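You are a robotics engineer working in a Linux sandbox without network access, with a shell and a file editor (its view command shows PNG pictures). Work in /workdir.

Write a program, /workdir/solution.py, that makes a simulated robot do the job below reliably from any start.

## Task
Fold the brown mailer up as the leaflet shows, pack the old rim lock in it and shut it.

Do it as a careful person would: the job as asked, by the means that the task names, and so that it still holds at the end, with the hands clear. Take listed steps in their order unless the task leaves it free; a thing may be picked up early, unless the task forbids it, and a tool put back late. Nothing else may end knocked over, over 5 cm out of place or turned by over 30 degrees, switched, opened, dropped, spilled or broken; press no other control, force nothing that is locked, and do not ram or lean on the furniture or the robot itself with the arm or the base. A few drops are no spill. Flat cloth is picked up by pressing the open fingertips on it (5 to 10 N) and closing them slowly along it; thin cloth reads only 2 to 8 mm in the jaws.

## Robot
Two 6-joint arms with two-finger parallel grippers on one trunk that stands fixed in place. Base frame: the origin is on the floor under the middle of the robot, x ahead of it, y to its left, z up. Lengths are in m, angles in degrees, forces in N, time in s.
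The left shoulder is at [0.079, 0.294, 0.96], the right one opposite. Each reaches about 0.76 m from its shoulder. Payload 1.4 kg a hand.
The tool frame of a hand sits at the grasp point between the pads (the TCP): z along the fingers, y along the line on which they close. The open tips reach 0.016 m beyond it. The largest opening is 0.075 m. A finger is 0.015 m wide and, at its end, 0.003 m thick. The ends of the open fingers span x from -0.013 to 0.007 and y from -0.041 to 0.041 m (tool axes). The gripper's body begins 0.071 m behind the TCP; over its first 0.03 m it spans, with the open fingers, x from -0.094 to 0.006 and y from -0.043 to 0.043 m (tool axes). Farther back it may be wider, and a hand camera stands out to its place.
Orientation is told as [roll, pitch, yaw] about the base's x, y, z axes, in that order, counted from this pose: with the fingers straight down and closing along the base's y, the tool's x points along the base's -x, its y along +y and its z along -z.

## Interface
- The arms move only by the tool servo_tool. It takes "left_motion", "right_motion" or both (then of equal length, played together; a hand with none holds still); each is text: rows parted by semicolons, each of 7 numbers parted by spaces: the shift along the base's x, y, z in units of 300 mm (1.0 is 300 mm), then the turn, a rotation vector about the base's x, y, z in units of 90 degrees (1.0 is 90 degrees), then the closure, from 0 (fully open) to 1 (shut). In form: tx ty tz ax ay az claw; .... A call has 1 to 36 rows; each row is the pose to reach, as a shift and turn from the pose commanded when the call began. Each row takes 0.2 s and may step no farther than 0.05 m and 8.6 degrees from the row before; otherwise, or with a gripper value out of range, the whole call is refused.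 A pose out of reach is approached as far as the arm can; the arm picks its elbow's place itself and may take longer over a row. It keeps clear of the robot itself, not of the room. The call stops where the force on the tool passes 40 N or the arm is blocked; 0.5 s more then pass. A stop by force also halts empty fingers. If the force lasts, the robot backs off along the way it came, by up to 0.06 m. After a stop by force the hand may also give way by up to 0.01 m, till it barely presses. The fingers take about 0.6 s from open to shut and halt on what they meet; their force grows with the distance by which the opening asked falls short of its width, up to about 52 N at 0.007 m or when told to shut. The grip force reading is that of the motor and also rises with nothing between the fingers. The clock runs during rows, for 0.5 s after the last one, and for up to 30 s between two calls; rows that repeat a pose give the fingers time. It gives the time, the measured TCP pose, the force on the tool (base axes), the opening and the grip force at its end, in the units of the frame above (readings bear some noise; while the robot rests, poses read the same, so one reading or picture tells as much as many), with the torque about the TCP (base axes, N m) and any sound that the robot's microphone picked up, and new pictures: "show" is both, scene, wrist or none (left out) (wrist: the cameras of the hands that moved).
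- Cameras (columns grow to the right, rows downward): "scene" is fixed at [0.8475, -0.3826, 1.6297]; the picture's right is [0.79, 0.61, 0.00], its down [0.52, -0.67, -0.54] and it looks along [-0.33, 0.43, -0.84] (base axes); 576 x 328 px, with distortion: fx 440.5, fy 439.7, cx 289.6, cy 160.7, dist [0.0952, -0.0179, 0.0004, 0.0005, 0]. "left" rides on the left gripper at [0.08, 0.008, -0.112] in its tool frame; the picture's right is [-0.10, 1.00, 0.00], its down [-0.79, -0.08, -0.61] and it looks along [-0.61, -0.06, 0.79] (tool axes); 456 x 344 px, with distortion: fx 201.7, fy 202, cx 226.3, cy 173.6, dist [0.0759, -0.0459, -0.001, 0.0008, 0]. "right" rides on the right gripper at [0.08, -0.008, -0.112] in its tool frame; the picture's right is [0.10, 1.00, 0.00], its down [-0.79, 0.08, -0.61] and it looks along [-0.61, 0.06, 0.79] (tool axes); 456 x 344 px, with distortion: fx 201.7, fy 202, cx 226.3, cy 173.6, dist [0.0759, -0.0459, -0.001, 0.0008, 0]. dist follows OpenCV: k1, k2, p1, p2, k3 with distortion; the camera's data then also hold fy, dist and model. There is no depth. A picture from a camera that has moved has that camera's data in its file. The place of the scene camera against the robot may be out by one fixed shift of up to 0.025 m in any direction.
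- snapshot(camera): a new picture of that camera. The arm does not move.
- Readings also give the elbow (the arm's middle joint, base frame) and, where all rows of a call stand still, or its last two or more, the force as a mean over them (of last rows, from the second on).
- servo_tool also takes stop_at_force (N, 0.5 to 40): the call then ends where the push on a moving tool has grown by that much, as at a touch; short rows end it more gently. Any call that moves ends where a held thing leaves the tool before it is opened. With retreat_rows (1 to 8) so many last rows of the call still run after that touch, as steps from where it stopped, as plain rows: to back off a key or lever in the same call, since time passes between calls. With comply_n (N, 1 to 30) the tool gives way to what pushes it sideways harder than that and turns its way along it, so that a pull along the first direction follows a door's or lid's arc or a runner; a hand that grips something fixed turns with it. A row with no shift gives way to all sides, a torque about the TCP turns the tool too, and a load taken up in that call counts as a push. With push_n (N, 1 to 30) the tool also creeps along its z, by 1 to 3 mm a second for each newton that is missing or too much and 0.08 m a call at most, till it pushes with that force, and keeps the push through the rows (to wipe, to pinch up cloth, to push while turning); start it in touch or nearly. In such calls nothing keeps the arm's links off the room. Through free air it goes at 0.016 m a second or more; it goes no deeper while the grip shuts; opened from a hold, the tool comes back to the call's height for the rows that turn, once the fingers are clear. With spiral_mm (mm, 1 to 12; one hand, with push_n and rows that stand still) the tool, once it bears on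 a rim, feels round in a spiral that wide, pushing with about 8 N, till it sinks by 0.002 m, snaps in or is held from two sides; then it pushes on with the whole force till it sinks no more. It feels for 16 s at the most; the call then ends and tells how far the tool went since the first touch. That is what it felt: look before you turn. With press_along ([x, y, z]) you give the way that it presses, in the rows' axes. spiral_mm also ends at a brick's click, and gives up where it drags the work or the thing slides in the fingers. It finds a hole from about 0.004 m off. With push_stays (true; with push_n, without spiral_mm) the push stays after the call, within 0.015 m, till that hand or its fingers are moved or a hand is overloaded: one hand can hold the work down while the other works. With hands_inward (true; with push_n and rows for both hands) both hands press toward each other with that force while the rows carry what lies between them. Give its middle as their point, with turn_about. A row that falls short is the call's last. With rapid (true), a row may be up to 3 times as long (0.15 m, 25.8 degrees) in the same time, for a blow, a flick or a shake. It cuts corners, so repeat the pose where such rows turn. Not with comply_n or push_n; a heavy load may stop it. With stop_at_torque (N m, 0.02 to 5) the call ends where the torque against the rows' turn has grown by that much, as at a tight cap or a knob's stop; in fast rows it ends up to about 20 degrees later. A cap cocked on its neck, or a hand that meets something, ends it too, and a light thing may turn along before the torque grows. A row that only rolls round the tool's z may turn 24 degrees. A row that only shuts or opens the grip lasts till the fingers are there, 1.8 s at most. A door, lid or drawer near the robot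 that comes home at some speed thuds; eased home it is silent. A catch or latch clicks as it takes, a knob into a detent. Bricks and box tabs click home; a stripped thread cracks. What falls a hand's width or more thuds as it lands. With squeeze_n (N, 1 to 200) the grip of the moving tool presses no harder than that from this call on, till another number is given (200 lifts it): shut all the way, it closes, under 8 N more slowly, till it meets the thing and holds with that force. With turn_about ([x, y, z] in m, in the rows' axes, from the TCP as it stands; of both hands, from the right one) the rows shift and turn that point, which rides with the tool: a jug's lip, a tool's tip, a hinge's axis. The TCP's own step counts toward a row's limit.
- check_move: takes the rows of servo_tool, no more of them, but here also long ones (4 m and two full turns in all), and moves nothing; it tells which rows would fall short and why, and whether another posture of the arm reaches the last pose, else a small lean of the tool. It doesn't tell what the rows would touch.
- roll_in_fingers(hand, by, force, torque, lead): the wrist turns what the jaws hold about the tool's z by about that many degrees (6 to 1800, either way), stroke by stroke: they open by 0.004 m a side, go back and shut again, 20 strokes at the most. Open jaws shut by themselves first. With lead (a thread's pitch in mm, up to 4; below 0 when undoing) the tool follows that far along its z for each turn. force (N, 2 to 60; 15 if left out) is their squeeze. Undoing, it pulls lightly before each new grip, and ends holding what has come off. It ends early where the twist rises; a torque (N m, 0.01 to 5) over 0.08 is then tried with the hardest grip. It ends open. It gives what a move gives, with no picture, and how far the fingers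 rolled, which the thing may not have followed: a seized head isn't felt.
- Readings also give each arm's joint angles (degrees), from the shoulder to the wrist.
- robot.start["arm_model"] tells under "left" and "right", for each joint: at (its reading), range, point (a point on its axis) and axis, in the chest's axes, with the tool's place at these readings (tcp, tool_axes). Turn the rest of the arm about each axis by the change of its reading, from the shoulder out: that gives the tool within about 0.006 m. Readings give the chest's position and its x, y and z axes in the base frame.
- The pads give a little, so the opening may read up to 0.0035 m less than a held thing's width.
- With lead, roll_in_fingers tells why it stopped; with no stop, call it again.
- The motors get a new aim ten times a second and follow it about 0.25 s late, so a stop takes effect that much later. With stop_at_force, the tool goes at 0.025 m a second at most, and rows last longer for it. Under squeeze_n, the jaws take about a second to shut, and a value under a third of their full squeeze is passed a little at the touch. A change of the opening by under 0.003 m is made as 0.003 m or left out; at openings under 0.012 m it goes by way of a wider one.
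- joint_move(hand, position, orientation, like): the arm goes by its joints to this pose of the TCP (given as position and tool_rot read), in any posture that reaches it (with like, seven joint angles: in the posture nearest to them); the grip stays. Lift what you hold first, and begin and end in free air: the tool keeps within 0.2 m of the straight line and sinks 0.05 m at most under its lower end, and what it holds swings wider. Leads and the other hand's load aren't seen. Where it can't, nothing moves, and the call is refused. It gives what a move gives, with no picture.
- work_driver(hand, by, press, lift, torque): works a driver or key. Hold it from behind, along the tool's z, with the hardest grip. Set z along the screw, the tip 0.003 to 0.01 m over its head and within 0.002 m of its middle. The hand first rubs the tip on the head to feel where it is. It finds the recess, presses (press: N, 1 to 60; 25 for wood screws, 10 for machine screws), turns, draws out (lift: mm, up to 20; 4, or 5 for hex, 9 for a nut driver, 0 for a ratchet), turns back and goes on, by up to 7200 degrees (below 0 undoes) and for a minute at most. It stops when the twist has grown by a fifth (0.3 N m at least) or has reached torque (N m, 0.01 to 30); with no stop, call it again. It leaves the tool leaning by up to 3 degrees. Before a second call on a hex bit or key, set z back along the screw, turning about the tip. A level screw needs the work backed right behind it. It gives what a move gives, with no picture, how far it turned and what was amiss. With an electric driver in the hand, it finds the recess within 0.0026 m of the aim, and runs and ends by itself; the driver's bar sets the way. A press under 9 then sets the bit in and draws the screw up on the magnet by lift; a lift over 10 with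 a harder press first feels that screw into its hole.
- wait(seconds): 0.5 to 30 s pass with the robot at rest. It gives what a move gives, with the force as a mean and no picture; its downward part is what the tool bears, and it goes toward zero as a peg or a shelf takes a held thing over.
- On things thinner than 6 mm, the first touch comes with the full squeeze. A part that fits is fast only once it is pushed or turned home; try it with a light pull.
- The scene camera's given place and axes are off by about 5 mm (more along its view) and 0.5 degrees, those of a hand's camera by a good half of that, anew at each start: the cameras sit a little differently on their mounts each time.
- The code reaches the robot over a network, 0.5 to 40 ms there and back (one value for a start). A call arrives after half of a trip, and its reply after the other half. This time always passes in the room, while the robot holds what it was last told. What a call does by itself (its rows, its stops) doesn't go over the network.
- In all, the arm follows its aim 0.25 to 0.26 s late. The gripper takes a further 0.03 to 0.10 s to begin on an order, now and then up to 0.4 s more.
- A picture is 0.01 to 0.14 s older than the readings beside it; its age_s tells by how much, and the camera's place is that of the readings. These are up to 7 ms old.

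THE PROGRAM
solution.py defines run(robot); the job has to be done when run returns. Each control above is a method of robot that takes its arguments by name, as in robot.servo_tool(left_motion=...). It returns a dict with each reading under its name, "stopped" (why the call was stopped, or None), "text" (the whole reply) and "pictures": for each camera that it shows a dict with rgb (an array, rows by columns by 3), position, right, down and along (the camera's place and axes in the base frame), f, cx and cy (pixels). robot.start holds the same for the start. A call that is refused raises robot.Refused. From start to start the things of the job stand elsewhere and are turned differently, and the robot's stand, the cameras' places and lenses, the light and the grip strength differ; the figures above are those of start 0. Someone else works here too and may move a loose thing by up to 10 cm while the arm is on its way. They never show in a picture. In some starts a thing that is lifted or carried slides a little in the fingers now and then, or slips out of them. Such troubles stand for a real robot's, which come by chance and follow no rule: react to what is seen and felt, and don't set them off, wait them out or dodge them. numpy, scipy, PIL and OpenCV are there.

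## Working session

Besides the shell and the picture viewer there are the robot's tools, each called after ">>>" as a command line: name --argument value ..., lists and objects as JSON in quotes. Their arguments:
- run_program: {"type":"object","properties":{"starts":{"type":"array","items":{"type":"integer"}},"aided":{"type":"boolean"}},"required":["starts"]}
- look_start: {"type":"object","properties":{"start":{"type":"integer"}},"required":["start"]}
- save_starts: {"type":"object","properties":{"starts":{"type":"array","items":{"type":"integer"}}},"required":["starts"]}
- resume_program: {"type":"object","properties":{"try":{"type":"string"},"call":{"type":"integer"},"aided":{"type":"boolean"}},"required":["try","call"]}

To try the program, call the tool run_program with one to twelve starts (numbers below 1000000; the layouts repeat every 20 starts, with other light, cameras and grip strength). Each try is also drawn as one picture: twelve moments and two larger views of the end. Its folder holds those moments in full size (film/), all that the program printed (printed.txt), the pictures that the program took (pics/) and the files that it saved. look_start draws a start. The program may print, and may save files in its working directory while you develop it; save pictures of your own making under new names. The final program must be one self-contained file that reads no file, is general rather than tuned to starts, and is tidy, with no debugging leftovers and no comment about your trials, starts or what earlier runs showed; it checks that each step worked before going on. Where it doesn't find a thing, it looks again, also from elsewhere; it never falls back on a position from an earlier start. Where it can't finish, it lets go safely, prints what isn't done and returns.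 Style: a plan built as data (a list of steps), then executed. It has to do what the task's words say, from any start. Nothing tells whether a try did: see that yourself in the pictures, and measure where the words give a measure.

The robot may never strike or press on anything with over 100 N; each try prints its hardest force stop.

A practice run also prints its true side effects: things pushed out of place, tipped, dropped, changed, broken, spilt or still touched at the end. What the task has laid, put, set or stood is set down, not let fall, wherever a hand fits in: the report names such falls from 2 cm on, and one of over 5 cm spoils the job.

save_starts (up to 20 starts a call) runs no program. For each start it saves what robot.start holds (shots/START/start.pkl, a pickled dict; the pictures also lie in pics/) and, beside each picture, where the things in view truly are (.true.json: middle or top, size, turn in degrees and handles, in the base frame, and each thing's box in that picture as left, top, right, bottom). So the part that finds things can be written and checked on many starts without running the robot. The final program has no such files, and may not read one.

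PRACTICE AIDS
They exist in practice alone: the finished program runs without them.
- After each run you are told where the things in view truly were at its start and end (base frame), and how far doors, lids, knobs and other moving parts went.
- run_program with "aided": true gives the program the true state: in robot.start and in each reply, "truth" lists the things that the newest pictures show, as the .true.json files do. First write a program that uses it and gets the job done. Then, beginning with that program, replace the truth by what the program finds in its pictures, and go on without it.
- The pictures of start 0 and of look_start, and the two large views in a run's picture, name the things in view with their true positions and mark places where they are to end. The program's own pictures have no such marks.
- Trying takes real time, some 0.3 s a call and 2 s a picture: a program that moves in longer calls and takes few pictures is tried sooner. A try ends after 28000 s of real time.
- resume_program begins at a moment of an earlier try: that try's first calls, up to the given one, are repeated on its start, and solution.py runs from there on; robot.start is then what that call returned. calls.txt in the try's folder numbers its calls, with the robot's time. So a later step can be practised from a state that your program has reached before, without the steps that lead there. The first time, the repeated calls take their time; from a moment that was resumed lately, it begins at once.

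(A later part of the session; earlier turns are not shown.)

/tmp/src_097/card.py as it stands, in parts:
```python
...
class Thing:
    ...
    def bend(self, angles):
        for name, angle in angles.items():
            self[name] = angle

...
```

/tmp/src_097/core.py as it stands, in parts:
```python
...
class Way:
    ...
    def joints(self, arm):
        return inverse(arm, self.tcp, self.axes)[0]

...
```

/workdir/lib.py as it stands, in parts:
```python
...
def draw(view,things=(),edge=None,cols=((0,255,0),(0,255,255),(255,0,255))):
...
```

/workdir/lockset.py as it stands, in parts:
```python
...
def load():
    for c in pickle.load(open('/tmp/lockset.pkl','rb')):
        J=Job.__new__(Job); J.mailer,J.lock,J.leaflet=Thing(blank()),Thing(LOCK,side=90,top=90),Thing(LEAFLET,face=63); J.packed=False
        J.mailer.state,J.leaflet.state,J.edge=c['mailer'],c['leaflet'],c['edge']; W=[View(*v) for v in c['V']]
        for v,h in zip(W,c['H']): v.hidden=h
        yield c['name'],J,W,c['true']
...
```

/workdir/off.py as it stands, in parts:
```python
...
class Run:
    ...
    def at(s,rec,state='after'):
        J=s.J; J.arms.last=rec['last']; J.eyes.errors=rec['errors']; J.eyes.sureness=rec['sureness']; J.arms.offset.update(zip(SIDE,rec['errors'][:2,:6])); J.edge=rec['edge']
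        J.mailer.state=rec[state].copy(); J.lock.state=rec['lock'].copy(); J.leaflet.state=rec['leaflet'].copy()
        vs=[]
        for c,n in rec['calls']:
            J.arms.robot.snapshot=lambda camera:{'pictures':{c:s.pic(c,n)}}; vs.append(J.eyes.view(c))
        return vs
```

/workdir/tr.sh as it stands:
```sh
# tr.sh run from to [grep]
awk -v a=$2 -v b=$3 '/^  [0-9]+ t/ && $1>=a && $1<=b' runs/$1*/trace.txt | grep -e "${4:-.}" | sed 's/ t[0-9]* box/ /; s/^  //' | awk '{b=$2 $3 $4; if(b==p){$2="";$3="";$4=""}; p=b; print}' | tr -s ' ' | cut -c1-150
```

```bash
cd /workdir; grep -n "MARK" runs/097_start72/out.txt | tail -8; bash tr.sh 097_start72 590 735; grep "look" runs/097_start72/trace.txt | tail -28
```

```text
82:MARK 494 t820 stage 5
92:MARK 549 t910 stage 7
105:MARK 598 t972 stage 8
111:MARK 639 t1027 stage 8
121:MARK 697 t1115 stage 8
130:MARK 720 t1148 stage 8
135:MARK 737 t1182 stage 8
141:MARK 754 t1216 stage 8
590 (313 28 -117) |r(5 -2 10) e(0 2 3) w64 
591 |r(5 -2 82) e(0 2 0) w64
595 |r(156 -21 226) e(0 2 2) w75
599 |r(27 91 210) e(2 1 -1) w75
603 |r(25 65 127) e(-1 0 1) w75
604 |r(27 44 126) e(0 1 0) w75 li=-14
605 |r(27 44 126) e(0 1 0) w2 ba=91 li=0
606 |r(27 44 125) e(1 1 -1) w2
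607 |l(-142 99 166) e(0 3 0) w0
611 |l(-93 97 104) e(0 0 -2) w0
612 |l(-101 35 103) e(1 -3 -3) w0 |r(28 46 125) e(1 3 -1) w2 lw=14
613 |l(-101 36 103) e(1 -3 -3) w0
614 |l(-101 36 103) e(1 -3 -3) w0
615 |l(-103 37 104) e(-1 -1 -2) w0 lw=10
616 (312 28 -116) |l(-100 25 105) e(1 2 -1) w0 |r(28 45 125) e(1 2 -1) w2 lw=28
617 |l(-92 15 105) e(-3 3 -1) w0 |r(27 44 126) e(0 1 0) w2 lw=44
618 |l(-91 15 106) e(-2 3 0) w0
619 |l(-90 15 106) e(-2 2 0) w0 lw=46
620 |l(-78 17 107) e(-6 7 1) w0 |r(27 43 125) e(0 0 -1) w2 lw=67
621 |l(-76 16 107) e(-3 6 1) w0 lw=75
622 |l(-74 13 106) e(-1 3 0) w0 lw=83
623 |l(-73 11 107) e(-1 1 1) w0 lw=86
624 |l(-61 12 107) e(1 -1 1) w0 |r(27 42 125) e(0 -1 -1) w2 lw=115
625 (312 28 -117) |l(-59 14 102) e(-5 -3 -4) w0 |r(27 43 125) e(1 -1 -1) w2 lw=124
626 |l(-58 15 102) e(-4 -2 -4) w0 lw=126
627 |l(-57 15 102) e(-3 -2 -4) w0 lw=130
628 |l(-57 16 102) e(-3 -2 -4) w0 lw=133
629 (312 27 -117) |l(-57 16 103) e(-2 -1 -3) w0 lw=139
630 |l(-57 17 103) e(-1 0 -3) w0
631 (313 27 -117) |l(-142 7 190) e(0 -1 -1) w0 |r(27 43 125) e(2 0 -1) w2 lw=82
632 (312 27 -117) |l(-89 -73 164) e(1 -1 1) w75 
633 |r(27 44 126) e(0 1 0) w2
634 |r(27 44 126) e(0 0 1) w74 li=-6
635 |r(25 92 211) e(1 1 0) w74
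636 |r(149 2 314) e(0 0 1) w74
640 |r(206 -44 273) e(1 0 2) w74
641 |l(-40 -59 89) e(0 1 -1) w75
645 |l(-40 -63 30) e(0 -1 -1) w75
646 |l(-41 -63 30) e(0 -1 -1) w75
647 (313 27 -118) |l(-40 -67 28) e(-1 -4 -3) w3 
648 |l(-41 -66 28) e(-1 -3 -3) w3 fr=91
649 (378 22 -58) |l(-60 -67 29) e(2 3 -2) w3 
650 |l(-60 -67 29) e(2 3 -2) w3
651 |l(-60 -68 29) e(2 2 -2) w3
652 |l(-61 -68 28) e(-1 0 -1) w3
653 |l(-60 -66 27) e(0 1 -1) w75
654 |l(-62 -69 91) e(0 1 1) w75
655 |l(-119 -31 260) e(0 1 2) w75
659 |l(-38 88 210) e(-1 0 -1) w75
663 |l(-40 62 126) e(-4 -1 0) w75
664 |l(-36 40 124) e(-1 0 -2) w75
665 (383 25 -58) |l(-36 33 124) e(-1 -1 -2) w2 li=-1
666 |l(-36 33 123) e(-1 -2 -3) w2
667 |r(131 98 165) e(1 1 -1) w0
671 |r(83 98 103) e(1 -1 -3) w0
672 (381 25 -59) |r(96 48 111) e(0 4 5) w0 |l(-36 35 123) e(-2 -1 -3) w2 rw=37
673 |r(96 44 108) e(1 1 2) w0 rw=39
674 |r(93 26 106) e(-2 1 0) w0 |l(-36 34 123) e(-1 -1 -3) w2 rw=60
675 |r(73 4 101) e(-10 -10 -5) w0 |l(-35 33 123) e(0 -2 -3) w2 rw=29
676 |r(75 8 104) e(-9 -6 -2) w0
677 |r(78 10 105) e(-5 -4 -1) w0
678 |r(82 14 107) e(-2 0 1) w0
679 |r(65 14 110) e(-2 3 4) w0 |l(-34 33 123) e(0 -3 -3) w2
680 |r(67 13 109) e(-1 2 3) w0
681 |r(66 11 107) e(-1 0 1) w0
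682 |r(55 16 109) e(-2 3 3) w0 |l(-34 32 123) e(0 -4 -3) w2
683 |r(55 15 108) e(-2 2 2) w0
684 |r(56 14 107) e(-1 1 1) w0
685 |r(47 22 109) e(-1 4 3) w0 |l(-34 32 123) e(0 -4 -3) w2
686 |r(48 22 108) e(-1 4 2) w0
687 |r(48 21 106) e(-1 3 0) w0
688 |r(48 21 106) e(-1 3 0) w0
689 (381 24 -59) |r(137 16 189) e(1 -1 -2) w0 |l(-36 33 123) e(-1 -3 -3) w2 
690 |r(97 -184 268) e(1 1 2) w75
691 |l(-36 33 124) e(1 -1 1) w2
692 |l(-36 33 123) e(1 0 0) w75 li=-6
693 |l(-38 84 210) e(0 0 -1) w75
694 |l(-107 32 257) e(-1 -1 -1) w75
701 |l(-35 92 210) e(1 1 -1) w75
705 |l(-35 69 186) e(1 6 60) w75 li=-0 tu=2
706 |l(-37 8 164) e(-2 -33 38) w75 li=27 tu=6
707 (468 75 -42) |l(-40 -55 150) e(12 -9 24) w1 li=37 tu=18
708 (479 84 -51) |l(-39 -78 126) e(5 -10 0) w0 li=51 tu=14 lw=87 rw=10
709 |r(128 -30 168) e(0 0 2) w0 tu=11
713 |l(-40 -76 126) e(1 -2 1) w0
714 |l(-40 -75 125) e(1 -1 1) w0
715 |l(-49 -72 214) e(-2 1 0) w0 li=28 tu=6 lw=82 rw=20
716 |r(129 -27 168) e(1 2 1) w0
717 |r(129 -27 168) e(0 2 1) w0
718 |r(142 -50 236) e(-1 -4 -12) w0
719 |l(-117 -65 257) e(0 -1 0) w75
720 |r(-40 -239 323) e(1 0 1) w75
724 |l(15 -47 105) e(2 9 15) w75 li=36
729 |l(29 -29 72) e(15 29 41) w75
730 |l(29 -29 72) e(15 28 41) w75
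731 (477 82 -52) |l(31 -17 72) e(17 38 41) w34 li=46 tu=-34 lw=87 rw=16
732 |l(31 -17 72) e(17 38 41) w34
733 |l(30 -13 77) e(-1 3 5) w34 tu=-28
734 (480 83 -50) |l(31 -20 76) e(1 0 4) w59 li=42 tu=-11 rw=20
735 |l(21 -26 158) e(-1 -1 -2) w59 li=29 lw=82
   look 472 err(-7 -3 1) cov0.99 rfe 90/79
   look 494 err(-8 -6 2) cov0.99 
   look 501 err(-9 -8 1) cov1.00 
   look 513 err(-2 -10 2) cov1.00 
   look 518 err(-1 -9 2) cov0.99 
   look 526 err(-1 -9 1) cov0.99 
   look 549 err(-1 -11 1) cov0.99 
   look 562 err(-1 -12 1) cov0.99 
   look 574 err(4 -10 2) cov1.00 
   look 587 err(6 -7 2) cov0.96 
   look 598 err(3 -7 2) cov0.94 
   look 602 err(3 -7 1) cov0.92 
   look 610 err(3 -7 2) cov0.83 
   look 639 err(4 -9 1) cov0.88 lw 90/82
   look 644 err(4 -12 1) cov0.96 lw 90/82
   look 658 err(-9 -9 2) cov0.96 
   look 662 err(-9 -8 1) cov0.96 
   look 670 err(-7 -12 1) cov0.93 
   look 697 err(-8 -6 2) cov0.96 
   look 700 err(-8 -6 2) cov0.96 
   look 704 err(-9 -7 1) cov0.96 
   look 712 err(-25 -120 -7) cov0.14 li 0/52 tu 0/11 rw 32/10
   look 723 err(-12 -7 1) cov0.98 rw 29/20
   look 728 err(-13 -8 1) cov0.96 rw 29/20
   look 740 err(-12 -5 2) cov0.98 tu 0/-11 rw 29/20
   look 745 err(-12 -7 1) cov0.95 li 26/36 tu 0/-11 rw 29/20
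   look 757 err(-12 -5 2) cov0.97 tu 0/-14 rw 26/18
   look 762 err(-12 -7 1) cov0.94 li 26/36 tu 0/-14 rw 26/18
```

```bash
cd /workdir; cat src/eye.py; cat src/card.py
```

```text
# ---------------------------------------------------------------- seeing

CAMERAS = ('left', 'right', 'scene')
ERRORS = {'hand': [0.6, 0.6, 0.6, 2, 2.5, 3, 3, 3, 3, 0.35, 0.35, 0.35], 'scene': [1] * 6 + [15] * 3 + [0.6] * 3}
PLAY = {'hand': [0.08, 0.12, 0.12, 0.4, 0.35, 0.35] + [0.4] * 3 + [0.05] * 3, 'scene': [1] * 6 + [0.3] * 3 + [0.02] * 3}


def lattice(*ranges, count=4):
    return np.array(list(itertools.product(*(np.linspace(low, high, count) for low, high in ranges)))) / 1000


def solids(arm, tcp, axes, gap):
    """Clouds of points whose hulls cover an arm: its links first, then its hand."""
    joints = forward(arm, inverse(arm, tcp, axes)[0])[2]
    links = [(joints[k:k + 2, None] + lattice(*[(-42, 42)] * 3, count=2)).reshape(-1, 3) for k in range(4)]
    parts = [lattice((-94, 8), (-62, 62), (-101, -69)), lattice((-85, 0), (-40, 40), (-215, -101))]
    parts += [np.vstack([lattice((-7, 8), (gap / 2 - 1, gap / 2 + 4), (17, 17)),
                         lattice((-94, 8), (gap / 2 - 1, gap / 2 + 27), (-71, -71))]) * (1, s, 1) for s in (1, -1)]
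    return links + [tcp + part @ axes.T for part in [lattice((0, 110), (-22, 22), (-145, -97))] + parts]


def sample(layer, pixels, outside=np.nan):
    flat = np.nan_to_num(pixels, nan=-9).astype(np.float32).reshape(-1, 2)
    rows = np.vstack([flat, np.zeros((-len(flat) % 1000, 2), np.float32)]).reshape(-1, 1000, 2)
    return cv2.remap(layer, rows, None, cv2.INTER_LINEAR, borderValue=outside).ravel()[:len(flat)].reshape(pixels.shape[:-1])


def axes_of(picture):
    return Rotation.from_matrix(np.column_stack([picture['right'], picture['down'], picture['along']])).as_matrix()


class View:
    """One picture, where its camera stood, and what its pixels look like."""

    def __init__(self, camera, picture, mount, errors):
        self.camera, self.picture, self.mount = camera, picture, mount
        self.kind, self.play = 'hand' if mount else 'scene', np.zeros(12)
        if mount:
            tool = axes_of(picture) @ mount[1].T
            self.joints = inverse(camera, picture['position'] - tool @ mount[0], tool)[0]
        self.stand = self.corrected(errors)
        rgb = cv2.GaussianBlur(picture['rgb'].astype(np.float32), (0, 0), 0.7)
        red, blue, self.light = rgb[..., 0], rgb[..., 2], rgb.max(-1)
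        brown = (red - blue) / (red + blue + 30)
        cast = np.median(np.append(brown[(self.light > 70) & (brown < 0.17)], 0.06))
        self.warm = red * (1 - cast) - blue * (1 + cast)
        self.brown = np.clip((self.warm / (red + blue + 30) - 0.05) / 0.12, 0, 1)
        self.hidden = np.zeros(red.shape, np.uint8)

    def corrected(self, errors):
        """The camera's place and axes, given the errors of the arm's six joints and of the camera's mount."""
        errors, place, axes = errors + self.play, np.array(self.picture['position']), axes_of(self.picture)
        if self.mount:
            tcp, tool = forward(self.camera, self.joints + errors[:6])[:2]
            place, axes = tcp + tool @ self.mount[0], tool @ self.mount[1]
        return place + axes @ errors[6:9] / 1000, axes @ turn(errors[9:])

    def project(self, points, stand=None):
        place, axes = stand or self.stand
        lens, local = self.picture, (points - place) @ axes
        flat = local[..., :2] / np.where(local[..., 2:] > 0.015, local[..., 2:], np.nan)
        (x, y), (k1, k2, p1, p2, k3) = np.moveaxis(flat, -1, 0), lens['dist']
        r = np.minimum(x * x + y * y, 2.2)
        scale = 1 + r * (k1 + r * (k2 + r * k3)) + 2 * (p1 * y + p2 * x)
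        return np.stack([lens['f'] * (x * scale + p2 * r) + lens['cx'], lens['fy'] * (y * scale + p1 * r) + lens['cy']], -1)

    def hulls(self, clouds):
        mask = np.zeros_like(self.hidden)
        for pixels in map(self.project, clouds):
            pixels = np.clip(pixels[np.isfinite(pixels[:, 0])], -9999, 9999)
            if len(pixels) > 2:
                cv2.fillConvexPoly(mask, cv2.convexHull(pixels.round().astype(np.int32)), 1)
        return mask

    def outline(self, faces):
        mask = np.zeros_like(self.hidden)
        for pixels in map(self.project, faces):
            if np.isfinite(pixels).all():
                cv2.fillPoly(mask, [(16 * np.clip(pixels, -9999, 9999)).round().astype(np.int32)], 1, shift=4)
        return mask

    def layer(self, look, screens=()):
        """How 'brown', 'grey', 'white', 'bright' or like 'iron' each pixel is, from 0 to 1; not a number where hidden.

        The lock's iron is told from a shadow by the bright specks on it."""
        hidden = self.hidden | cv2.dilate(self.outline(screens), np.ones((7, 7), np.uint8))
        layer = {'brown': self.brown, 'grey': 1 - self.brown, 'white': (self.shade() + 0.3) / 0.8 * (1 - self.brown),
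                 'bright': self.shade() / 4 + 0.75}.get(look)
        if look == 'iron':
            solid = cv2.morphologyEx(self.shade(), cv2.MORPH_OPEN, cv2.getStructuringElement(cv2.MORPH_ELLIPSE, (11, 11)))
            specks = np.clip(self.shade() - solid - 0.3, 0, 0.4) * (solid < -0.4) * (hidden == 0)
            layer = -solid / 1.7 * np.minimum(200 * cv2.GaussianBlur(specks, (0, 0), 11), 1)
        return np.where(hidden, np.nan, np.clip(layer, 0, 1)).astype(np.float32)

    def shade(self):
        """The logarithm of each pixel's brightness against that of the table."""
        usual = np.median(np.append(self.light[(self.brown < 0.3) & (self.hidden == 0) & (self.light > 60)], 110))
        return np.log((self.light + 5) / (usual + 5)).astype(np.float32)

    def evidence(self, edge, leaflet, target):
        """For each pixel, the area in square mm that speaks for card being there (above 0) or against it."""
        (place, axes), lens = self.stand, self.picture
        y, x = np.indices(self.hidden.shape)
        rays = np.dstack([(x - lens['cx']) / lens['f'], (y - lens['cy']) / lens['fy'], np.ones(x.shape)]) @ axes.T
        spots = place[:2] + rays[..., :2] * (TABLE - place[2]) / np.minimum(rays[..., 2:], -0.05)
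        plain = (np.abs(spots @ edge[:2] - edge[2] - 0.3) < 0.29) & (self.outline(leaflet.shown()) == 0)
        weights = np.where(self.brown > 0.5, plain, -1.0 * (self.shade() > -0.7)) * (self.hidden == 0)
        return (weights * (1000 * math.dist(place, target) / lens['f']) ** 2).astype(np.float32)

    def silhouette(self, rims, faces):
        """The edge points that should show against the background: their indices, pixels and outward normals."""
        at, along, out, off = np.moveaxis(self.project(rims), 1, 0)
        normal = (along - at)[:, ::-1] * (1, -1)
        normal /= np.linalg.norm(normal, axis=1, keepdims=True) + 1e-9
        normal *= np.sign(((out - at) * normal).sum(1, keepdims=True))
        at = at + normal * np.abs(((off - at) * normal).sum(1, keepdims=True)) * CARD / 2
        probes = at[:, None] + normal[:, None] * [[-3], [2], [4]]
        covered, hidden = (sample(mask.astype(np.float32), probes, 1) for mask in (self.outline(faces), self.hidden))
        shown = np.flatnonzero((covered[:, 1:].max(1) < 0.3) & (covered[:, 0] > 0.5) & (hidden.max(1) < 0.1))
        return shown, at[shown], normal[shown]

    def shift(self, at, normal, most=36):
        """The shift in pixels that lays these edge points best onto the card's outline."""
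        steps, layer = np.arange(-most, most + 1, 3), self.layer('brown')
        shifts = np.stack(np.meshgrid(steps, steps), -1).reshape(-1, 1, 2)
        contrast = sample(layer, at + shifts - 4 * normal) - sample(layer, at + shifts + 4 * normal)
        return shifts[np.argmax(np.nansum(contrast, 1) - 0.02 * np.abs(shifts).sum((1, 2)))]

    def edges(self, at, normal, reach):
        """How far along each normal the card ends, in pixels; not a number where it is not seen to."""
        steps = np.arange(-reach - 2.5, reach + 2.6, 0.5)
        line = at[:, None] + normal[:, None] * steps[:, None]
        warm, brown, steps = sample(self.warm, line), sample(self.layer('brown'), line), steps[5:-5]
        drop = np.nan_to_num(np.maximum(warm[:, 3:-7] - warm[:, 7:-3], 0) * (brown[:, :-10] - brown[:, 10:] > 0.55))
        peak = steps[np.argmax(drop * (1 - 0.5 * (steps / reach) ** 2), 1)]
        weight = drop ** 3 * (np.abs(steps - peak[:, None]) < 1.6)
        return np.where(weight.any(1), weight @ steps / (weight.sum(1) + 1e-9), np.nan)


def contrast(layers, pairs, poses, look):
    """For each pose, by how much the inner points of the pairs stand out from the outer ones, on average.

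    In brightness a step counts either way."""
    total, count, most = np.zeros(len(poses)), np.zeros(len(poses)), {'iron': 0.3, 'bright': 0.12}.get(look, 1)
    for (view, layer), first in itertools.product(layers, range(0, len(poses), 2000)):
        some = slice(first, first + 2000)
        values = sample(layer, view.project(placed(pairs.reshape(-1, 3), poses[some])))
        steps = np.clip(values[:, ::2] - values[:, 1::2], -most, most) / most
        total[some] += np.nansum(np.abs(steps) if look == 'bright' else steps, 1)
        count[some] += np.isfinite(steps).sum(1)
    return total / (count + len(pairs) / 2)


def search(views, look, thing, centre, spans, step, allowed=None, screens=()):
    """The pose within `spans` of `centre` where a thing's outline fits the pictures best, and how well."""
    layers, size = [(view, view.layer(look, screens)) for view in views], np.abs(thing.pairs(0)[..., :2]).max()
    steps, finest = np.array([step, step, np.degrees(1.3 * step / size)]), 1.3 if look == 'bright' else 4
    while True:
        lines = [np.linspace(-span, span, 2 * math.ceil(span / one) + 1) for span, one in zip(spans, steps)]
        poses = centre + np.stack(np.meshgrid(*lines), -1).reshape(-1, 3)
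        poses = poses[allowed(poses)] if allowed and allowed(poses).any() else poses
        scores = contrast(layers, thing.pairs(max(900 * steps[0], finest), 3 if len(poses) > 3000 else 1), poses, look)
        centre, spans, steps = poses[scores.argmax()], 1.2 * steps, steps / 2.5
        if steps[0] < 0.0008:
            return centre, scores.max()


def cover(views, look, thing, screens=()):
    """For each picture that shows enough of a thing, how much its silhouette has its look."""
    values = [view.layer(look, screens)[view.outline(thing.shown()) > 0] for view in views]
    return [np.nanmean(some) for some in values if np.isfinite(some).sum() > max(60, len(some) / 3)]


def bare(views, poses):
    """Whether the grey of the table is seen all round each of these poses."""
    points = placed(lattice((-100, 100), (-80, 80), (0, 0), count=3)[::3] + (0, 0, TABLE), poses)
    votes = np.nansum([sample(view.layer('grey'), view.project(points)) - 0.6 for view in views], 0)
    return (votes >= 0).all(1) & ((votes > 0).sum(1) > 6)


def agreement(maps, thing):
    """The area of card in the thing's silhouettes, less the area there that is plainly not card."""
    faces = thing.shown()
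    return sum(float(cv2.sumElems(weights * view.outline(faces))[0]) for view, weights in maps)


def scan(maps, thing, names, angles):
    """Sets creases to the one angle that agrees best with the pictures, favouring the angles that they have."""
    usual, tries = thing.state, []
    for change in [{}] + [dict.fromkeys(names, angle) for angle in angles]:
        thing.state = usual.copy()
        thing.bend(change)
        tries.append((agreement(maps, thing) - 5 * np.abs(thing.state - usual).max(), thing.state))
    thing.state = max(tries, key=lambda entry: entry[0])[1]


def table_edge(views, mailer):
    """The table's edge between the robot and the mailer, as its inward normal and its offset.

    It is the line where the grey begins, with nothing but grey behind it."""
    layers = [(view, np.where(view.shade() > -0.9, view.layer('grey', mailer.shown()), np.nan)) for view in views]
    near, behind = mailer.pose[:2], lattice((30, 150), (-300, 350), (0, 0), count=8)[::8] + (0, 0, TABLE)
    angle, gap = np.degrees(np.arctan2(near[1], near[0])), 0.13
    for turns, gaps, inset in ((80, 0.17, 0.012), (5, 0.016, 0.005), (1, 0.004, 0.003)):
        angles, gaps = np.reshape(np.meshgrid(angle + turns * np.linspace(-1, 1, 41), gap + gaps * np.linspace(-1, 1, 29)), (2, -1))
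        lines = np.column_stack([near - gaps[:, None] * np.transpose(cs(angles)), angles])
        pairs = np.array([[(s * inset, along, TABLE) for s in (1, -1)] for along in np.linspace(-0.3, 0.35, 60)])
        grey = np.hstack([sample(layer, view.project(placed(behind, lines))) for view, layer in layers])
        floor = np.nansum(1 - grey, 1) / (np.isfinite(grey).sum(1) + 5)
        best = np.argmax(contrast(layers, pairs, lines, 'grey') - 100 * inset * floor)
        angle, gap = angles[best], gaps[best]
    return np.array([*cs(angle), near @ cs(angle) - gap])


class Eyes:
    """Takes pictures and fits the mailer to them, along with the errors of the arms and of the cameras."""

    def __init__(self, arms):
        self.arms, self.errors, self.mounts = arms, np.zeros((3, 12)), {}
        self.sureness = np.diag(np.ravel([ERRORS['hand'], ERRORS['hand'], ERRORS['scene']]) ** -2.0)
        for arm in SIDE:
            (tcp, axes), picture = arms.reading(arm), arms.robot.start['pictures'][arm]
            self.mounts[arm] = axes.T @ (picture['position'] - tcp), axes.T @ axes_of(picture)

    def view(self, camera):
        picture = self.arms.robot.snapshot(camera=camera)['pictures'][camera]
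        view = View(camera, picture, self.mounts.get(camera), self.errors[CAMERAS.index(camera)])
        clouds = [lattice((-60, 155), (-430, 430), (803, 857), count=6)]
        for arm in SIDE:
            if arm != camera:
                clouds += solids(arm, *self.arms.pose(arm), self.arms.width(arm))
            else:
                tool = view.stand[1] @ view.mount[1].T
                clouds += solids(arm, view.stand[0] - tool @ view.mount[0], tool, self.arms.width(arm))[5:]
        view.hidden = cv2.dilate(view.hulls(clouds), np.ones((9, 9), np.uint8))
        return view

    def fit(self, views, thing, doubt, reaches=(12, 9, 6, 4, 3, 3), rough=(), learn=False):
        """Refines the thing's state, each part by about its `doubt`. Tells how many edge points agree with it."""
        size, prior = len(thing.state), np.r_[thing.state, self.errors.ravel(), np.zeros(12 * len(views))]
        sureness = np.diag(np.r_[doubt, np.ones(36), np.ravel([PLAY[view.kind] for view in views])] ** -2.0)
        sureness[size:size + 36, size:size + 36] = self.sureness
        guess = prior + np.r_[np.zeros(size + 36), np.ravel([view.play for view in views])]
        for reach in reaches:
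            rows = self.linearise(views, thing, guess, reach, rough if reach == reaches[0] else ())
            slopes, misses = (np.concatenate(parts) for parts in zip(*rows))
            slopes, misses, step = slopes[np.isfinite(misses)], misses[np.isfinite(misses)], np.zeros(len(guess))
            for scale in (reach, reach / 2, reach / 4, reach / 4):
                weighted = slopes.T / (1 + ((misses - slopes @ step) / scale) ** 2) / max(reach / 2.5, 1.5) ** 2
                total = weighted @ slopes + sureness
                step = np.linalg.solve(total, weighted @ misses + sureness @ (prior - guess))
            guess = guess + step
        thing.state = guess[:size]
        if learn:
            self.errors = guess[size:size + 36].reshape(3, 12)
            self.sureness = np.linalg.inv(np.linalg.inv(total)[size:size + 36, size:size + 36])
            self.arms.offset.update(zip(SIDE, self.errors[:2, :6]))
        return (np.abs(misses - slopes @ step) < 1.5).sum()

    def linearise(self, views, thing, guess, reach, rough):
        """For each view: how its edge points move with each unknown, and how far they are from the card's edge."""
        size, rows = len(thing.state), []
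        rims, faces = np.concatenate(thing.parts(thing.rims, guess[:size])), thing.parts(thing.faces, guess[:size])
        centres = [some[:, 0] for some in thing.rims]
        nudged = np.array([np.concatenate(thing.parts(centres, guess[:size] + nudge)) for nudge in 0.1 * np.eye(size)])
        for k, view in enumerate(views):
            shared, own = size + 12 * CAMERAS.index(view.camera), size + 36 + 12 * k
            errors, view.play = guess[shared:shared + 12], guess[own:own + 12]
            view.stand = view.corrected(errors)
            shown, at, normal = view.silhouette(rims, faces)
            slopes, misses = np.zeros((len(shown), len(guess))), np.zeros(0)
            if len(shown):
                moved = [*view.project(nudged[:, shown])] + [view.project(rims[shown, 0], view.corrected(errors + nudge))
                                                            for nudge in 0.1 * np.eye(12)]
                moved = np.nan_to_num(((moved - view.project(rims[shown, 0])) * normal).sum(-1).T) / 0.1
                slopes[:, :size] = moved[:, :size]
                slopes[:, shared:shared + 12] = slopes[:, own:own + 12] = moved[:, size:]
                shift = view.shift(at, normal) if view in rough else np.zeros(2)
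                misses = view.edges(at + shift, normal, reach) + (normal * shift).sum(1)
            rows.append((slopes, misses))
        return rows


# ---------------------------------------------------------------- the things, in mm: u along the mailer, v toward its lid

CARD = 2.9
FRONT, BACK, END = -49.5, 49.5, 88.2
HALVES = {'left': -1, 'right': 1}


def both(*half):
    return list(half) + [(-u, v) for u, v in half[::-1]]


def blank():
    """Each panel's parent, a point on its crease, the crease's direction, and its outline when flat."""
    panels = {
        'base': (None, (0, BACK), (-1, 0), both((END, FRONT), (END, BACK))),
        'front': ('base', (0, FRONT), (-1, 0), both((85, FRONT), (85, -97), (10, -97), (7, -90), (2, -87))),
        'back': ('base', (0, BACK), (1, 0), both((85, BACK), (85, 97.6))),
        'lid': ('back', (0, 97.6), (1, 0), both((77, 97.6), (77, 193.1))),
        'tuck': ('lid', (0, 193.1), (1, 0), both((73, 193.1), (73, 216), (70, 226), (63, 233), (53, 236))),
    }
    ear = [(85, 52.5), (127, 52.5), (131, 56), (131, 80), (106, 95), (85, 96.5)]
    for half, s in HALVES.items():
        for name, parent, u, corners in (
                ('front ear', 'front', 85, [(u, -v) for u, v in ear]),
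                ('back ear', 'back', 85, ear),
                ('outer', 'base', END, [(END, -50.5), (136.4, -50.5), (136.4, 50.5), (END, 50.5)]),
                ('top', half + ' outer', 136.4, [(136.4, -47), (143, -47), (143, 47), (136.4, 47)]),
                ('inner', half + ' top', 143, [(143, -46.5), (190, -44.5), (190, -9), (193, -8), (193, 8), (190, 9),
                                               (190, 44.5), (143, 46.5)]),
                ('wing', 'lid', 77, [(77, 100), (86, 101.5), (96, 110), (106, 124), (116, 142), (116, 173), (77, 187)])):
            panels[f'{half} {name}'] = (parent, (s * u, 0), (0, -s), [(s * a, b) for a, b in corners])
    return panels


LOCK_SIZE, LOCK_WEIGHT, LEAFLET_SIZE = (0.105, 0.056, 0.02), 4.0, (0.43, 0.2, 0.27, 65)
LOCK = {'bottom': (None, (0, 0), (1, 0), both((46.5, -27), (46.5, 27))),
        'side': ('bottom', (0, 27), (1, 0), both((46.5, 27), (46.5, 45))),
        'top': ('side', (0, 45), (1, 0), both((46.5, 45), (46.5, 99)))}
LEAFLET = {'face': (None, (0, -96), (1, 0), both((210, -96), (210, 201)))}


def rim(corners, step):
    """For points along an outline: the point, and 1 mm from it along the outline, outward and off the panel."""
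    corners = np.column_stack([corners, np.zeros(len(corners))])
    sense, points = np.sign(cv2.contourArea(corners[:, :2].astype(np.float32), oriented=True)), []
    for a, b in zip(corners, np.roll(corners, -1, 0)):
        count, along = round(math.dist(a, b) / step), unit(b - a)
        points += [a + (b - a) * (k + 0.5) / count + [(0, 0, 0), along, sense * np.cross(along, (0, 0, 1)), (0, 0, 1)]
                   for k in range(count)]
    return np.array(points)


def spread(corners, step):
    """Points over a panel and along its outline, about `step` apart."""
    corners = np.array(corners, np.float32)
    ranges = [np.arange(low + step / 2, high, step) for low, high in zip(corners.min(0), corners.max(0))]
    points = [p for p in itertools.product(*ranges) if cv2.pointPolygonTest(corners, p, False) > 0]
    for a, b in zip(corners, np.roll(corners, -1, 0)):
        points += list(np.linspace(a, b, 1 + int(math.dist(a, b) / step), endpoint=False))
    return np.column_stack([points, np.zeros(len(points))])


class Thing:
    """Flat panels joined by creases. Its state is x and y in mm, the yaw, and the angle of each crease."""

    def __init__(self, panels, **angles):
        self.panels, self.slot = panels, {name: k + 3 for k, name in enumerate(panels)}
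        self.state = np.array([0, 0, 0] + [angles.get(name, 0) for name in panels], float)
        self.rims, self.dots, self.faces = ([make(panel[3], step) for panel in panels.values()]
                                            for make, step in ((rim, 8), (spread, 30), (spread, 999)))

    def __getitem__(self, name):
        return self.state[self.slot[name]]

    def __setitem__(self, name, angle):
        self.state[self.slot[name]] = angle

    def bend(self, angles):
        for name, angle in angles.items():
            self[name] = angle

    @property
    def pose(self):
        return self.state[:3] / (1000, 1000, 1)

    @pose.setter
    def pose(self, pose):
        self.state[:3] = np.multiply(pose, (1000, 1000, 1))

    def parts(self, points, state):
        """Points given panel by panel on the flat, as they lie in the base frame in this state."""
        turns = turn([np.multiply((*panel[2], 0), angle) for panel, angle in zip(self.panels.values(), state[3:])])
        frames, parts = {None: (spin(2, state[2]), np.array([*state[:2], 1000 * TABLE + CARD / 2]))}, []
        for (name, (parent, point, _, _)), own, some in zip(self.panels.items(), turns, points):
            (m, shift), point = frames[parent], np.array([*point, 0.0])
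            m, shift = frames[name] = m @ own, shift + m @ (point - own @ point)
            parts.append((some @ m.T + shift) / 1000)
        return parts

    def shown(self):
        return self.parts(self.faces, self.state)

    def cloud(self):
        return np.concatenate(self.parts(self.dots, self.state))

    def own_cloud(self):
        return np.concatenate(self.parts(self.dots, np.r_[0, 0, 0, self.state[3:]]))

    def pairs(self, inset, every=1):
        """Points just inside and just outside of each edge, in the thing's own frame."""
        points = np.concatenate(self.parts(self.rims, np.r_[0, 0, 0, self.state[3:]]))[::every]
        return points[:, :1] + (points[:, 2:3] - points[:, :1]) * [[-inset], [inset]]
```

View /workdir/runs/097_start72/looks/0670.jpg

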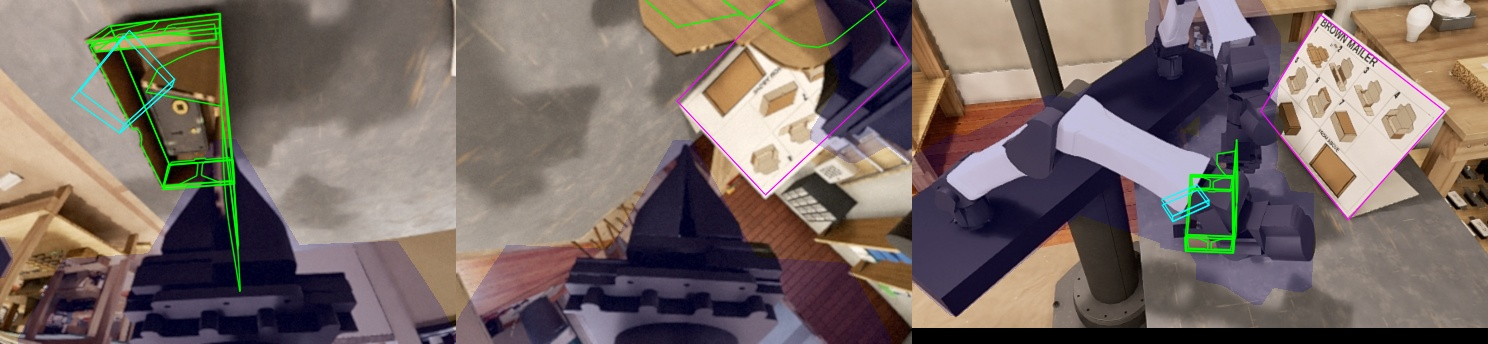

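```bash
cd /workdir; cat lib.py | cut -c1-260; grep -A1 "^survey" runs/097_start*/out.txt | cut -c1-330; ls runs/097_start72/pics | tail -5; ls *.py | tr '\n' ' '
```

```text
import util,time,pickle,sys
from util import truth,start,save,grid
for f in ('core','rig','card','eye','plan','moves','job'): exec(compile(open('/workdir/src/%s.py'%f).read(),'/workdir/src/%s.py'%f,'exec'))
class R:
    def __init__(s,st): s.start=st
def draw(view,things=(),edge=None,cols=((0,255,0),(0,255,255),(255,0,255))):
    im=view.picture['rgb'].copy(); im[view.hidden>0]=im[view.hidden>0]*[.6,.6,.6]+[0,0,50]
    for t,c in zip(things,cols):
        for f in t.shown():
            p=view.project(f)
            if np.isfinite(p).all(): cv2.polylines(im,[(16*p.clip(-9999,9999)).astype(np.int32)],True,c,1,cv2.LINE_AA,4)
    if edge is not None:
        P=np.array([[*(edge[:2]*edge[2]+t*np.array([-edge[1],edge[0]])),TABLE] for t in np.arange(-.8,.8,.02)])
        for p in view.project(P):
            if np.isfinite(p).all() and abs(p).max()<999: cv2.circle(im,tuple(p.round().astype(int).tolist()),1,(255,0,0),-1)
    return im
def revive(run,n):
    import glob
    d=pickle.load(open(glob.glob('/workdir/runs/%s*/m%d.pkl'%(run,n))[0],'rb')); J=Job(R(d['start']))
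    J.arms.__dict__.update(d['arms']); J.arms.aim={h:Way(**a) for h,a in d['aim'].items()}; J.eyes.__dict__.update(d['eyes']); J.edge=d['edge']; J.packed=d['packed']; J.crowded=d.get('crowded'); J.surveyed=True
    for t,st in zip((J.mailer,J.lock,J.leaflet),d['things']): t.state=st
    return J,d
np.set_printoptions(precision=1,suppress=True,linewidth=160)
784_left.png
785_right.json
785_right.png
786_scene.json
786_scene.png
a_.py b_.py backs.py e1.py ears.py ed.py edgeset.py fb.py feas.py film.py first.py fitb.py geo.py k.py k2.py k3.py kin.py kin3.py lib.py locks.py lockset.py mock.py off.py rolls.py show.py solution.py st.py t1.py t10.py t11.py t12.py t2.py t3.py t4.py t5.py t6.py t7.py t8.py t9.py trayset.py u1.py u2.py u3.py u4.py u5.py u6.py u7.py util.py w.py 
```

```bash
cd /workdir; grep -h -A1 "^survey" runs/097_start*/out.txt runs/096*/out.txt | cut -c1-330;  head -3 runs/097_start72/out.txt | cut -c1-400; cat fitb.py | cut -c1-250; cat off.py | cut -c1-250; python - <<'E'
import pickle
L=pickle.load(open('/workdir/runs/097_start72/log.pkl','rb'))
print(L[-10].keys(), L[-10]['calls'])
E
```

```text
MARK 0 t0 stage 0
   lock 3 True cov0.64 (-8 3 1)
    4 lock at (513 -32 750) -102.0
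from lib import *
X=pickle.load(open('/tmp/X.pkl','rb'))
def frames(arm,tcp,axes):
    s=SIDE[arm]; q=inverse(arm,tcp,axes)[0]; j=forward(arm,q)[2]; sw=spin(2,-s*q[:,0]); M=np.diag([1,s,1.])
    O=np.stack([tcp,j[:,4],j[:,3],j[:,2]],1)*1000
    A=np.stack([axes,sw@spin(1,q[:,1]+q[:,2]+q[:,3]),sw@spin(1,q[:,1]+q[:,2]-BEND),sw@spin(1,q[:,1])],1)@M
    return O,A
Lf=[(x[1],(x[2],x[3]))[::SIDE[x[0]]] for x in X]; b=np.array([x[4] for x in X])
OL,AL=frames('left',*map(np.array,zip(*[l[0] for l in Lf]))); OR,AR=frames('right',*map(np.array,zip(*[l[1] for l in Lf])))
def gaps(F,B):
    a=OL[:,F]+np.einsum('nkij,kj->nki',AL[:,F],B[:,:3]); c=OR[:,F]+np.einsum('nkij,kj->nki',AR[:,F],B[:,:3])
    d=a[:,:,None]-c[:,None]; n=np.linalg.norm(d,axis=-1); G=n-B[:,3,None]-B[:,3]; k=G.reshape(len(G),-1).argmin(1); i,j=np.divmod(k,len(F)); r=np.arange(len(G))
    return G[r,i,j],i,j,d[r,i,j]/n[r,i,j,None]
def loss(g): 
    w=np.where(g>0,3.*b,1.); return (w*g*g).mean(),w
def fit(F,B,it=25):
    B=B.copy(); lam=8
    g,i,j,u=gaps(F,B); l,w=loss(g)
    for _ in range(it):
        J=np.zeros((len(g),len(F),4)); r=np.arange(len(g))
        np.add.at(J,(r,i),np.c_[np.einsum('ni,nij->nj',u,AL[r,F[i]]),-np.ones(len(g))]); np.add.at(J,(r,j),np.c_[-np.einsum('ni,nij->nj',u,AR[r,F[j]]),-np.ones(len(g))])
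        J=J.reshape(len(g),-1); st=-np.linalg.solve(J.T@(w[:,None]*J)+lam*np.eye(J.shape[1]),J.T@(w*g)).reshape(-1,4)
        N=B+st; N[:,3]=N[:,3].clip(6,75); g2,i2,j2,u2=gaps(F,N); l2,w2=loss(g2)
        if l2<l: B,g,i,j,u,l,w=N,g2,i2,j2,u2,l2,w2; lam=max(lam/1.5,2)
        else: lam*=4
    return B,l
rng=np.random.default_rng(int(sys.argv[1]))
F=np.array([0]*10+[1]*3+[2]*3); B=np.vstack([HULL*1000,[[0,0,0,40],[0,0,-40,40],[0,0,-74,45],[0,0,-60,45],[0,0,-130,45],[0,0,-200,45]]]); B[5,3]=50
B,l=fit(F,B); print(l); t=time.time()
while time.time()-t<150:
    k=rng.integers(2,len(F)); F2,B2=F.copy(),B.copy(); m=rng.integers(len(F)); F2[k]=F[m]; B2[k]=B[m]+np.r_[rng.normal(0,30,3),0]; B2[k,3]=rng.uniform(15,45)
    B2,l2=fit(F2,B2,10)
    if l2<l: F,B,l=F2,B2,l2
B,l=fit(F,B,40); g,i,j,_=gaps(F,B); print(l,np.percentile(g[b==1],[0,1,5,25,50,75,95,99,100]).round(),np.percentile(g[b==0],[0,5,25,50]).round())
cnt=np.bincount(np.r_[i[b==1],j[b==1]],minlength=len(F))
for k in np.argsort(F,kind='stable'): print(F[k],B[k].round().astype(int).tolist(),cnt[k])
from lib import *
import glob,json
from PIL import Image
class Run:
    def __init__(s,d):
        s.d=glob.glob('/workdir/runs/'+d+'*')[0]; s.L=pickle.load(open(s.d+'/log.pkl','rb')); s.st=pickle.load(open(sorted(glob.glob(s.d+'/m*.pkl'))[0],'rb'))['start']
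        s.J=Job(R(s.st)); calls=[int(l.split()[0]) for l in open(s.d+'/calls.txt') if 'snapshot' in l]
        s.f=dict(zip(calls,sorted([f[:-4] for f in glob.glob(s.d+'/pics/*.png') if '/000_' not in f],key=lambda f:int(f.split('/')[-1].split('_')[0]))))
    def pic(s,cam,call):
        f=s.f[call]; assert f.endswith(cam),(f,cam,call); p=dict(s.st['pictures'][cam]); j=json.load(open(f+'.json')); p.update({k:j[k] for k in('position','right','down','along') if k in j}); p['rgb']=np.array(Image.open(f+'.png').convert('RGB')); r
    def at(s,rec,state='after'):
        J=s.J; J.arms.last=rec['last']; J.eyes.errors=rec['errors']; J.eyes.sureness=rec['sureness']; J.arms.offset.update(zip(SIDE,rec['errors'][:2,:6])); J.edge=rec['edge']
        J.mailer.state=rec[state].copy(); J.lock.state=rec['lock'].copy(); J.leaflet.state=rec['leaflet'].copy()
        vs=[]
        for c,n in rec['calls']:
            J.arms.robot.snapshot=lambda camera:{'pictures':{c:s.pic(c,n)}}; vs.append(J.eyes.view(c))
        return vs
dict_keys(['before', 'errors', 'sureness', 'a', 'k', 'last', 'edge', 'leaflet', 'lock', 'after', 'calls', 'true', 'angles']) [('left', 695), ('right', 696), ('scene', 697)]
```

```bash
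cd /workdir; grep -A1 "survey" runs/097_start72/out.txt | cut -c1-400;  cat > b_.py <<'E'
from off import *
r=Run('097_start72')
ims=[]
for rec in r.L:
    n=rec['calls'][-1][1]
    if n in (670,697,610):
        vs=r.at(rec); J=r.J
        print(n,rec['errors'].round(1)[:2],{k:round(v) for k,v in rec['angles'].items()}, J.mailer.state.round())
        print([v.joints.round() for v in vs[:2]])
        row=[]
        for v in vs[:2]: row.append(draw(v,[J.mailer]))
        J.mailer.pose=rec['true']; J.mailer.bend(rec['angles'])
        for v in vs[1:2]: row.append(draw(v,[J.mailer],cols=((255,255,0),)))
        ims.append(np.hstack(row))
cv2.imwrite('/tmp/a.png',np.vstack(ims)[...,::-1])
E
python b_.py
```

```text
610 [[-1.1  0.4  0.6  3.9 -1.1  1.9  1.  -1.9  5.2  0.1  0.2  0.1]
 [ 0.7 -0.4  0.2 -0.5 -0.4  2.2 -0.5  2.1 -2.8 -0.2 -0.2 -0.1]] {'front': 90, 'back': 91, 'lid': 1, 'tuck': 1, 'left outer': 89, 'left top': 95, 'left inner': 84, 'left wing': 0, 'right outer': 89, 'right top': 94, 'right inner': 85, 'right wing': -1, 'base': 0} [ 305.   29. -115.    0.   90.   90.   -0.   -0.   71.   90.   90.   90.   90.    0.   90.   90.   90.   90.   90.   -0.]
[array([ 9., 29., 93., 30., 49., 16.]), array([ 46.,  31.,  87.,  53.,  88., -20.])]
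670 [[-1.1  0.4  0.6  3.9 -1.1  1.9  1.  -1.9  5.2  0.1  0.2  0.1]
 [ 0.7 -0.4  0.2 -0.5 -0.4  2.2 -0.5  2.1 -2.8 -0.2 -0.2 -0.1]] {'front': 90, 'back': 91, 'lid': -1, 'tuck': 1, 'left outer': 89, 'left top': 94, 'left inner': 85, 'left wing': 82, 'right outer': 89, 'right top': 94, 'right inner': 85, 'right wing': -1, 'base': 0} [369.  25. -57.   0.  90.  90.   0.   0.  85.  90.  90.  90.  90.  85.  90.  90.  90.  90.  90.  -0.]
[array([ 36.,  31.,  86.,  49.,  87., -23.]), array([14., 56., 50., 51., 43.,  3.])]
697 [[-1.1  0.4  0.6  3.9 -1.1  1.9  1.  -1.9  5.2  0.1  0.2  0.1]
 [ 0.7 -0.4  0.2 -0.5 -0.4  2.2 -0.5  2.1 -2.8 -0.2 -0.2 -0.1]] {'front': 90, 'back': 91, 'lid': -6, 'tuck': 1, 'left outer': 89, 'left top': 94, 'left inner': 85, 'left wing': 82, 'right outer': 89, 'right top': 94, 'right inner': 86, 'right wing': 29, 'base': 0} [372.  28. -57.   0.  90.  90.  -4.   0.  83.  90.  90.  90.  90.  85.  90.  90.  90.  90.  90.  32.]
[array([ 28.,  17.,  76.,  76.,  78., -34.]), array([ 28., -20., 113.,  60.,  76., -30.])]
```

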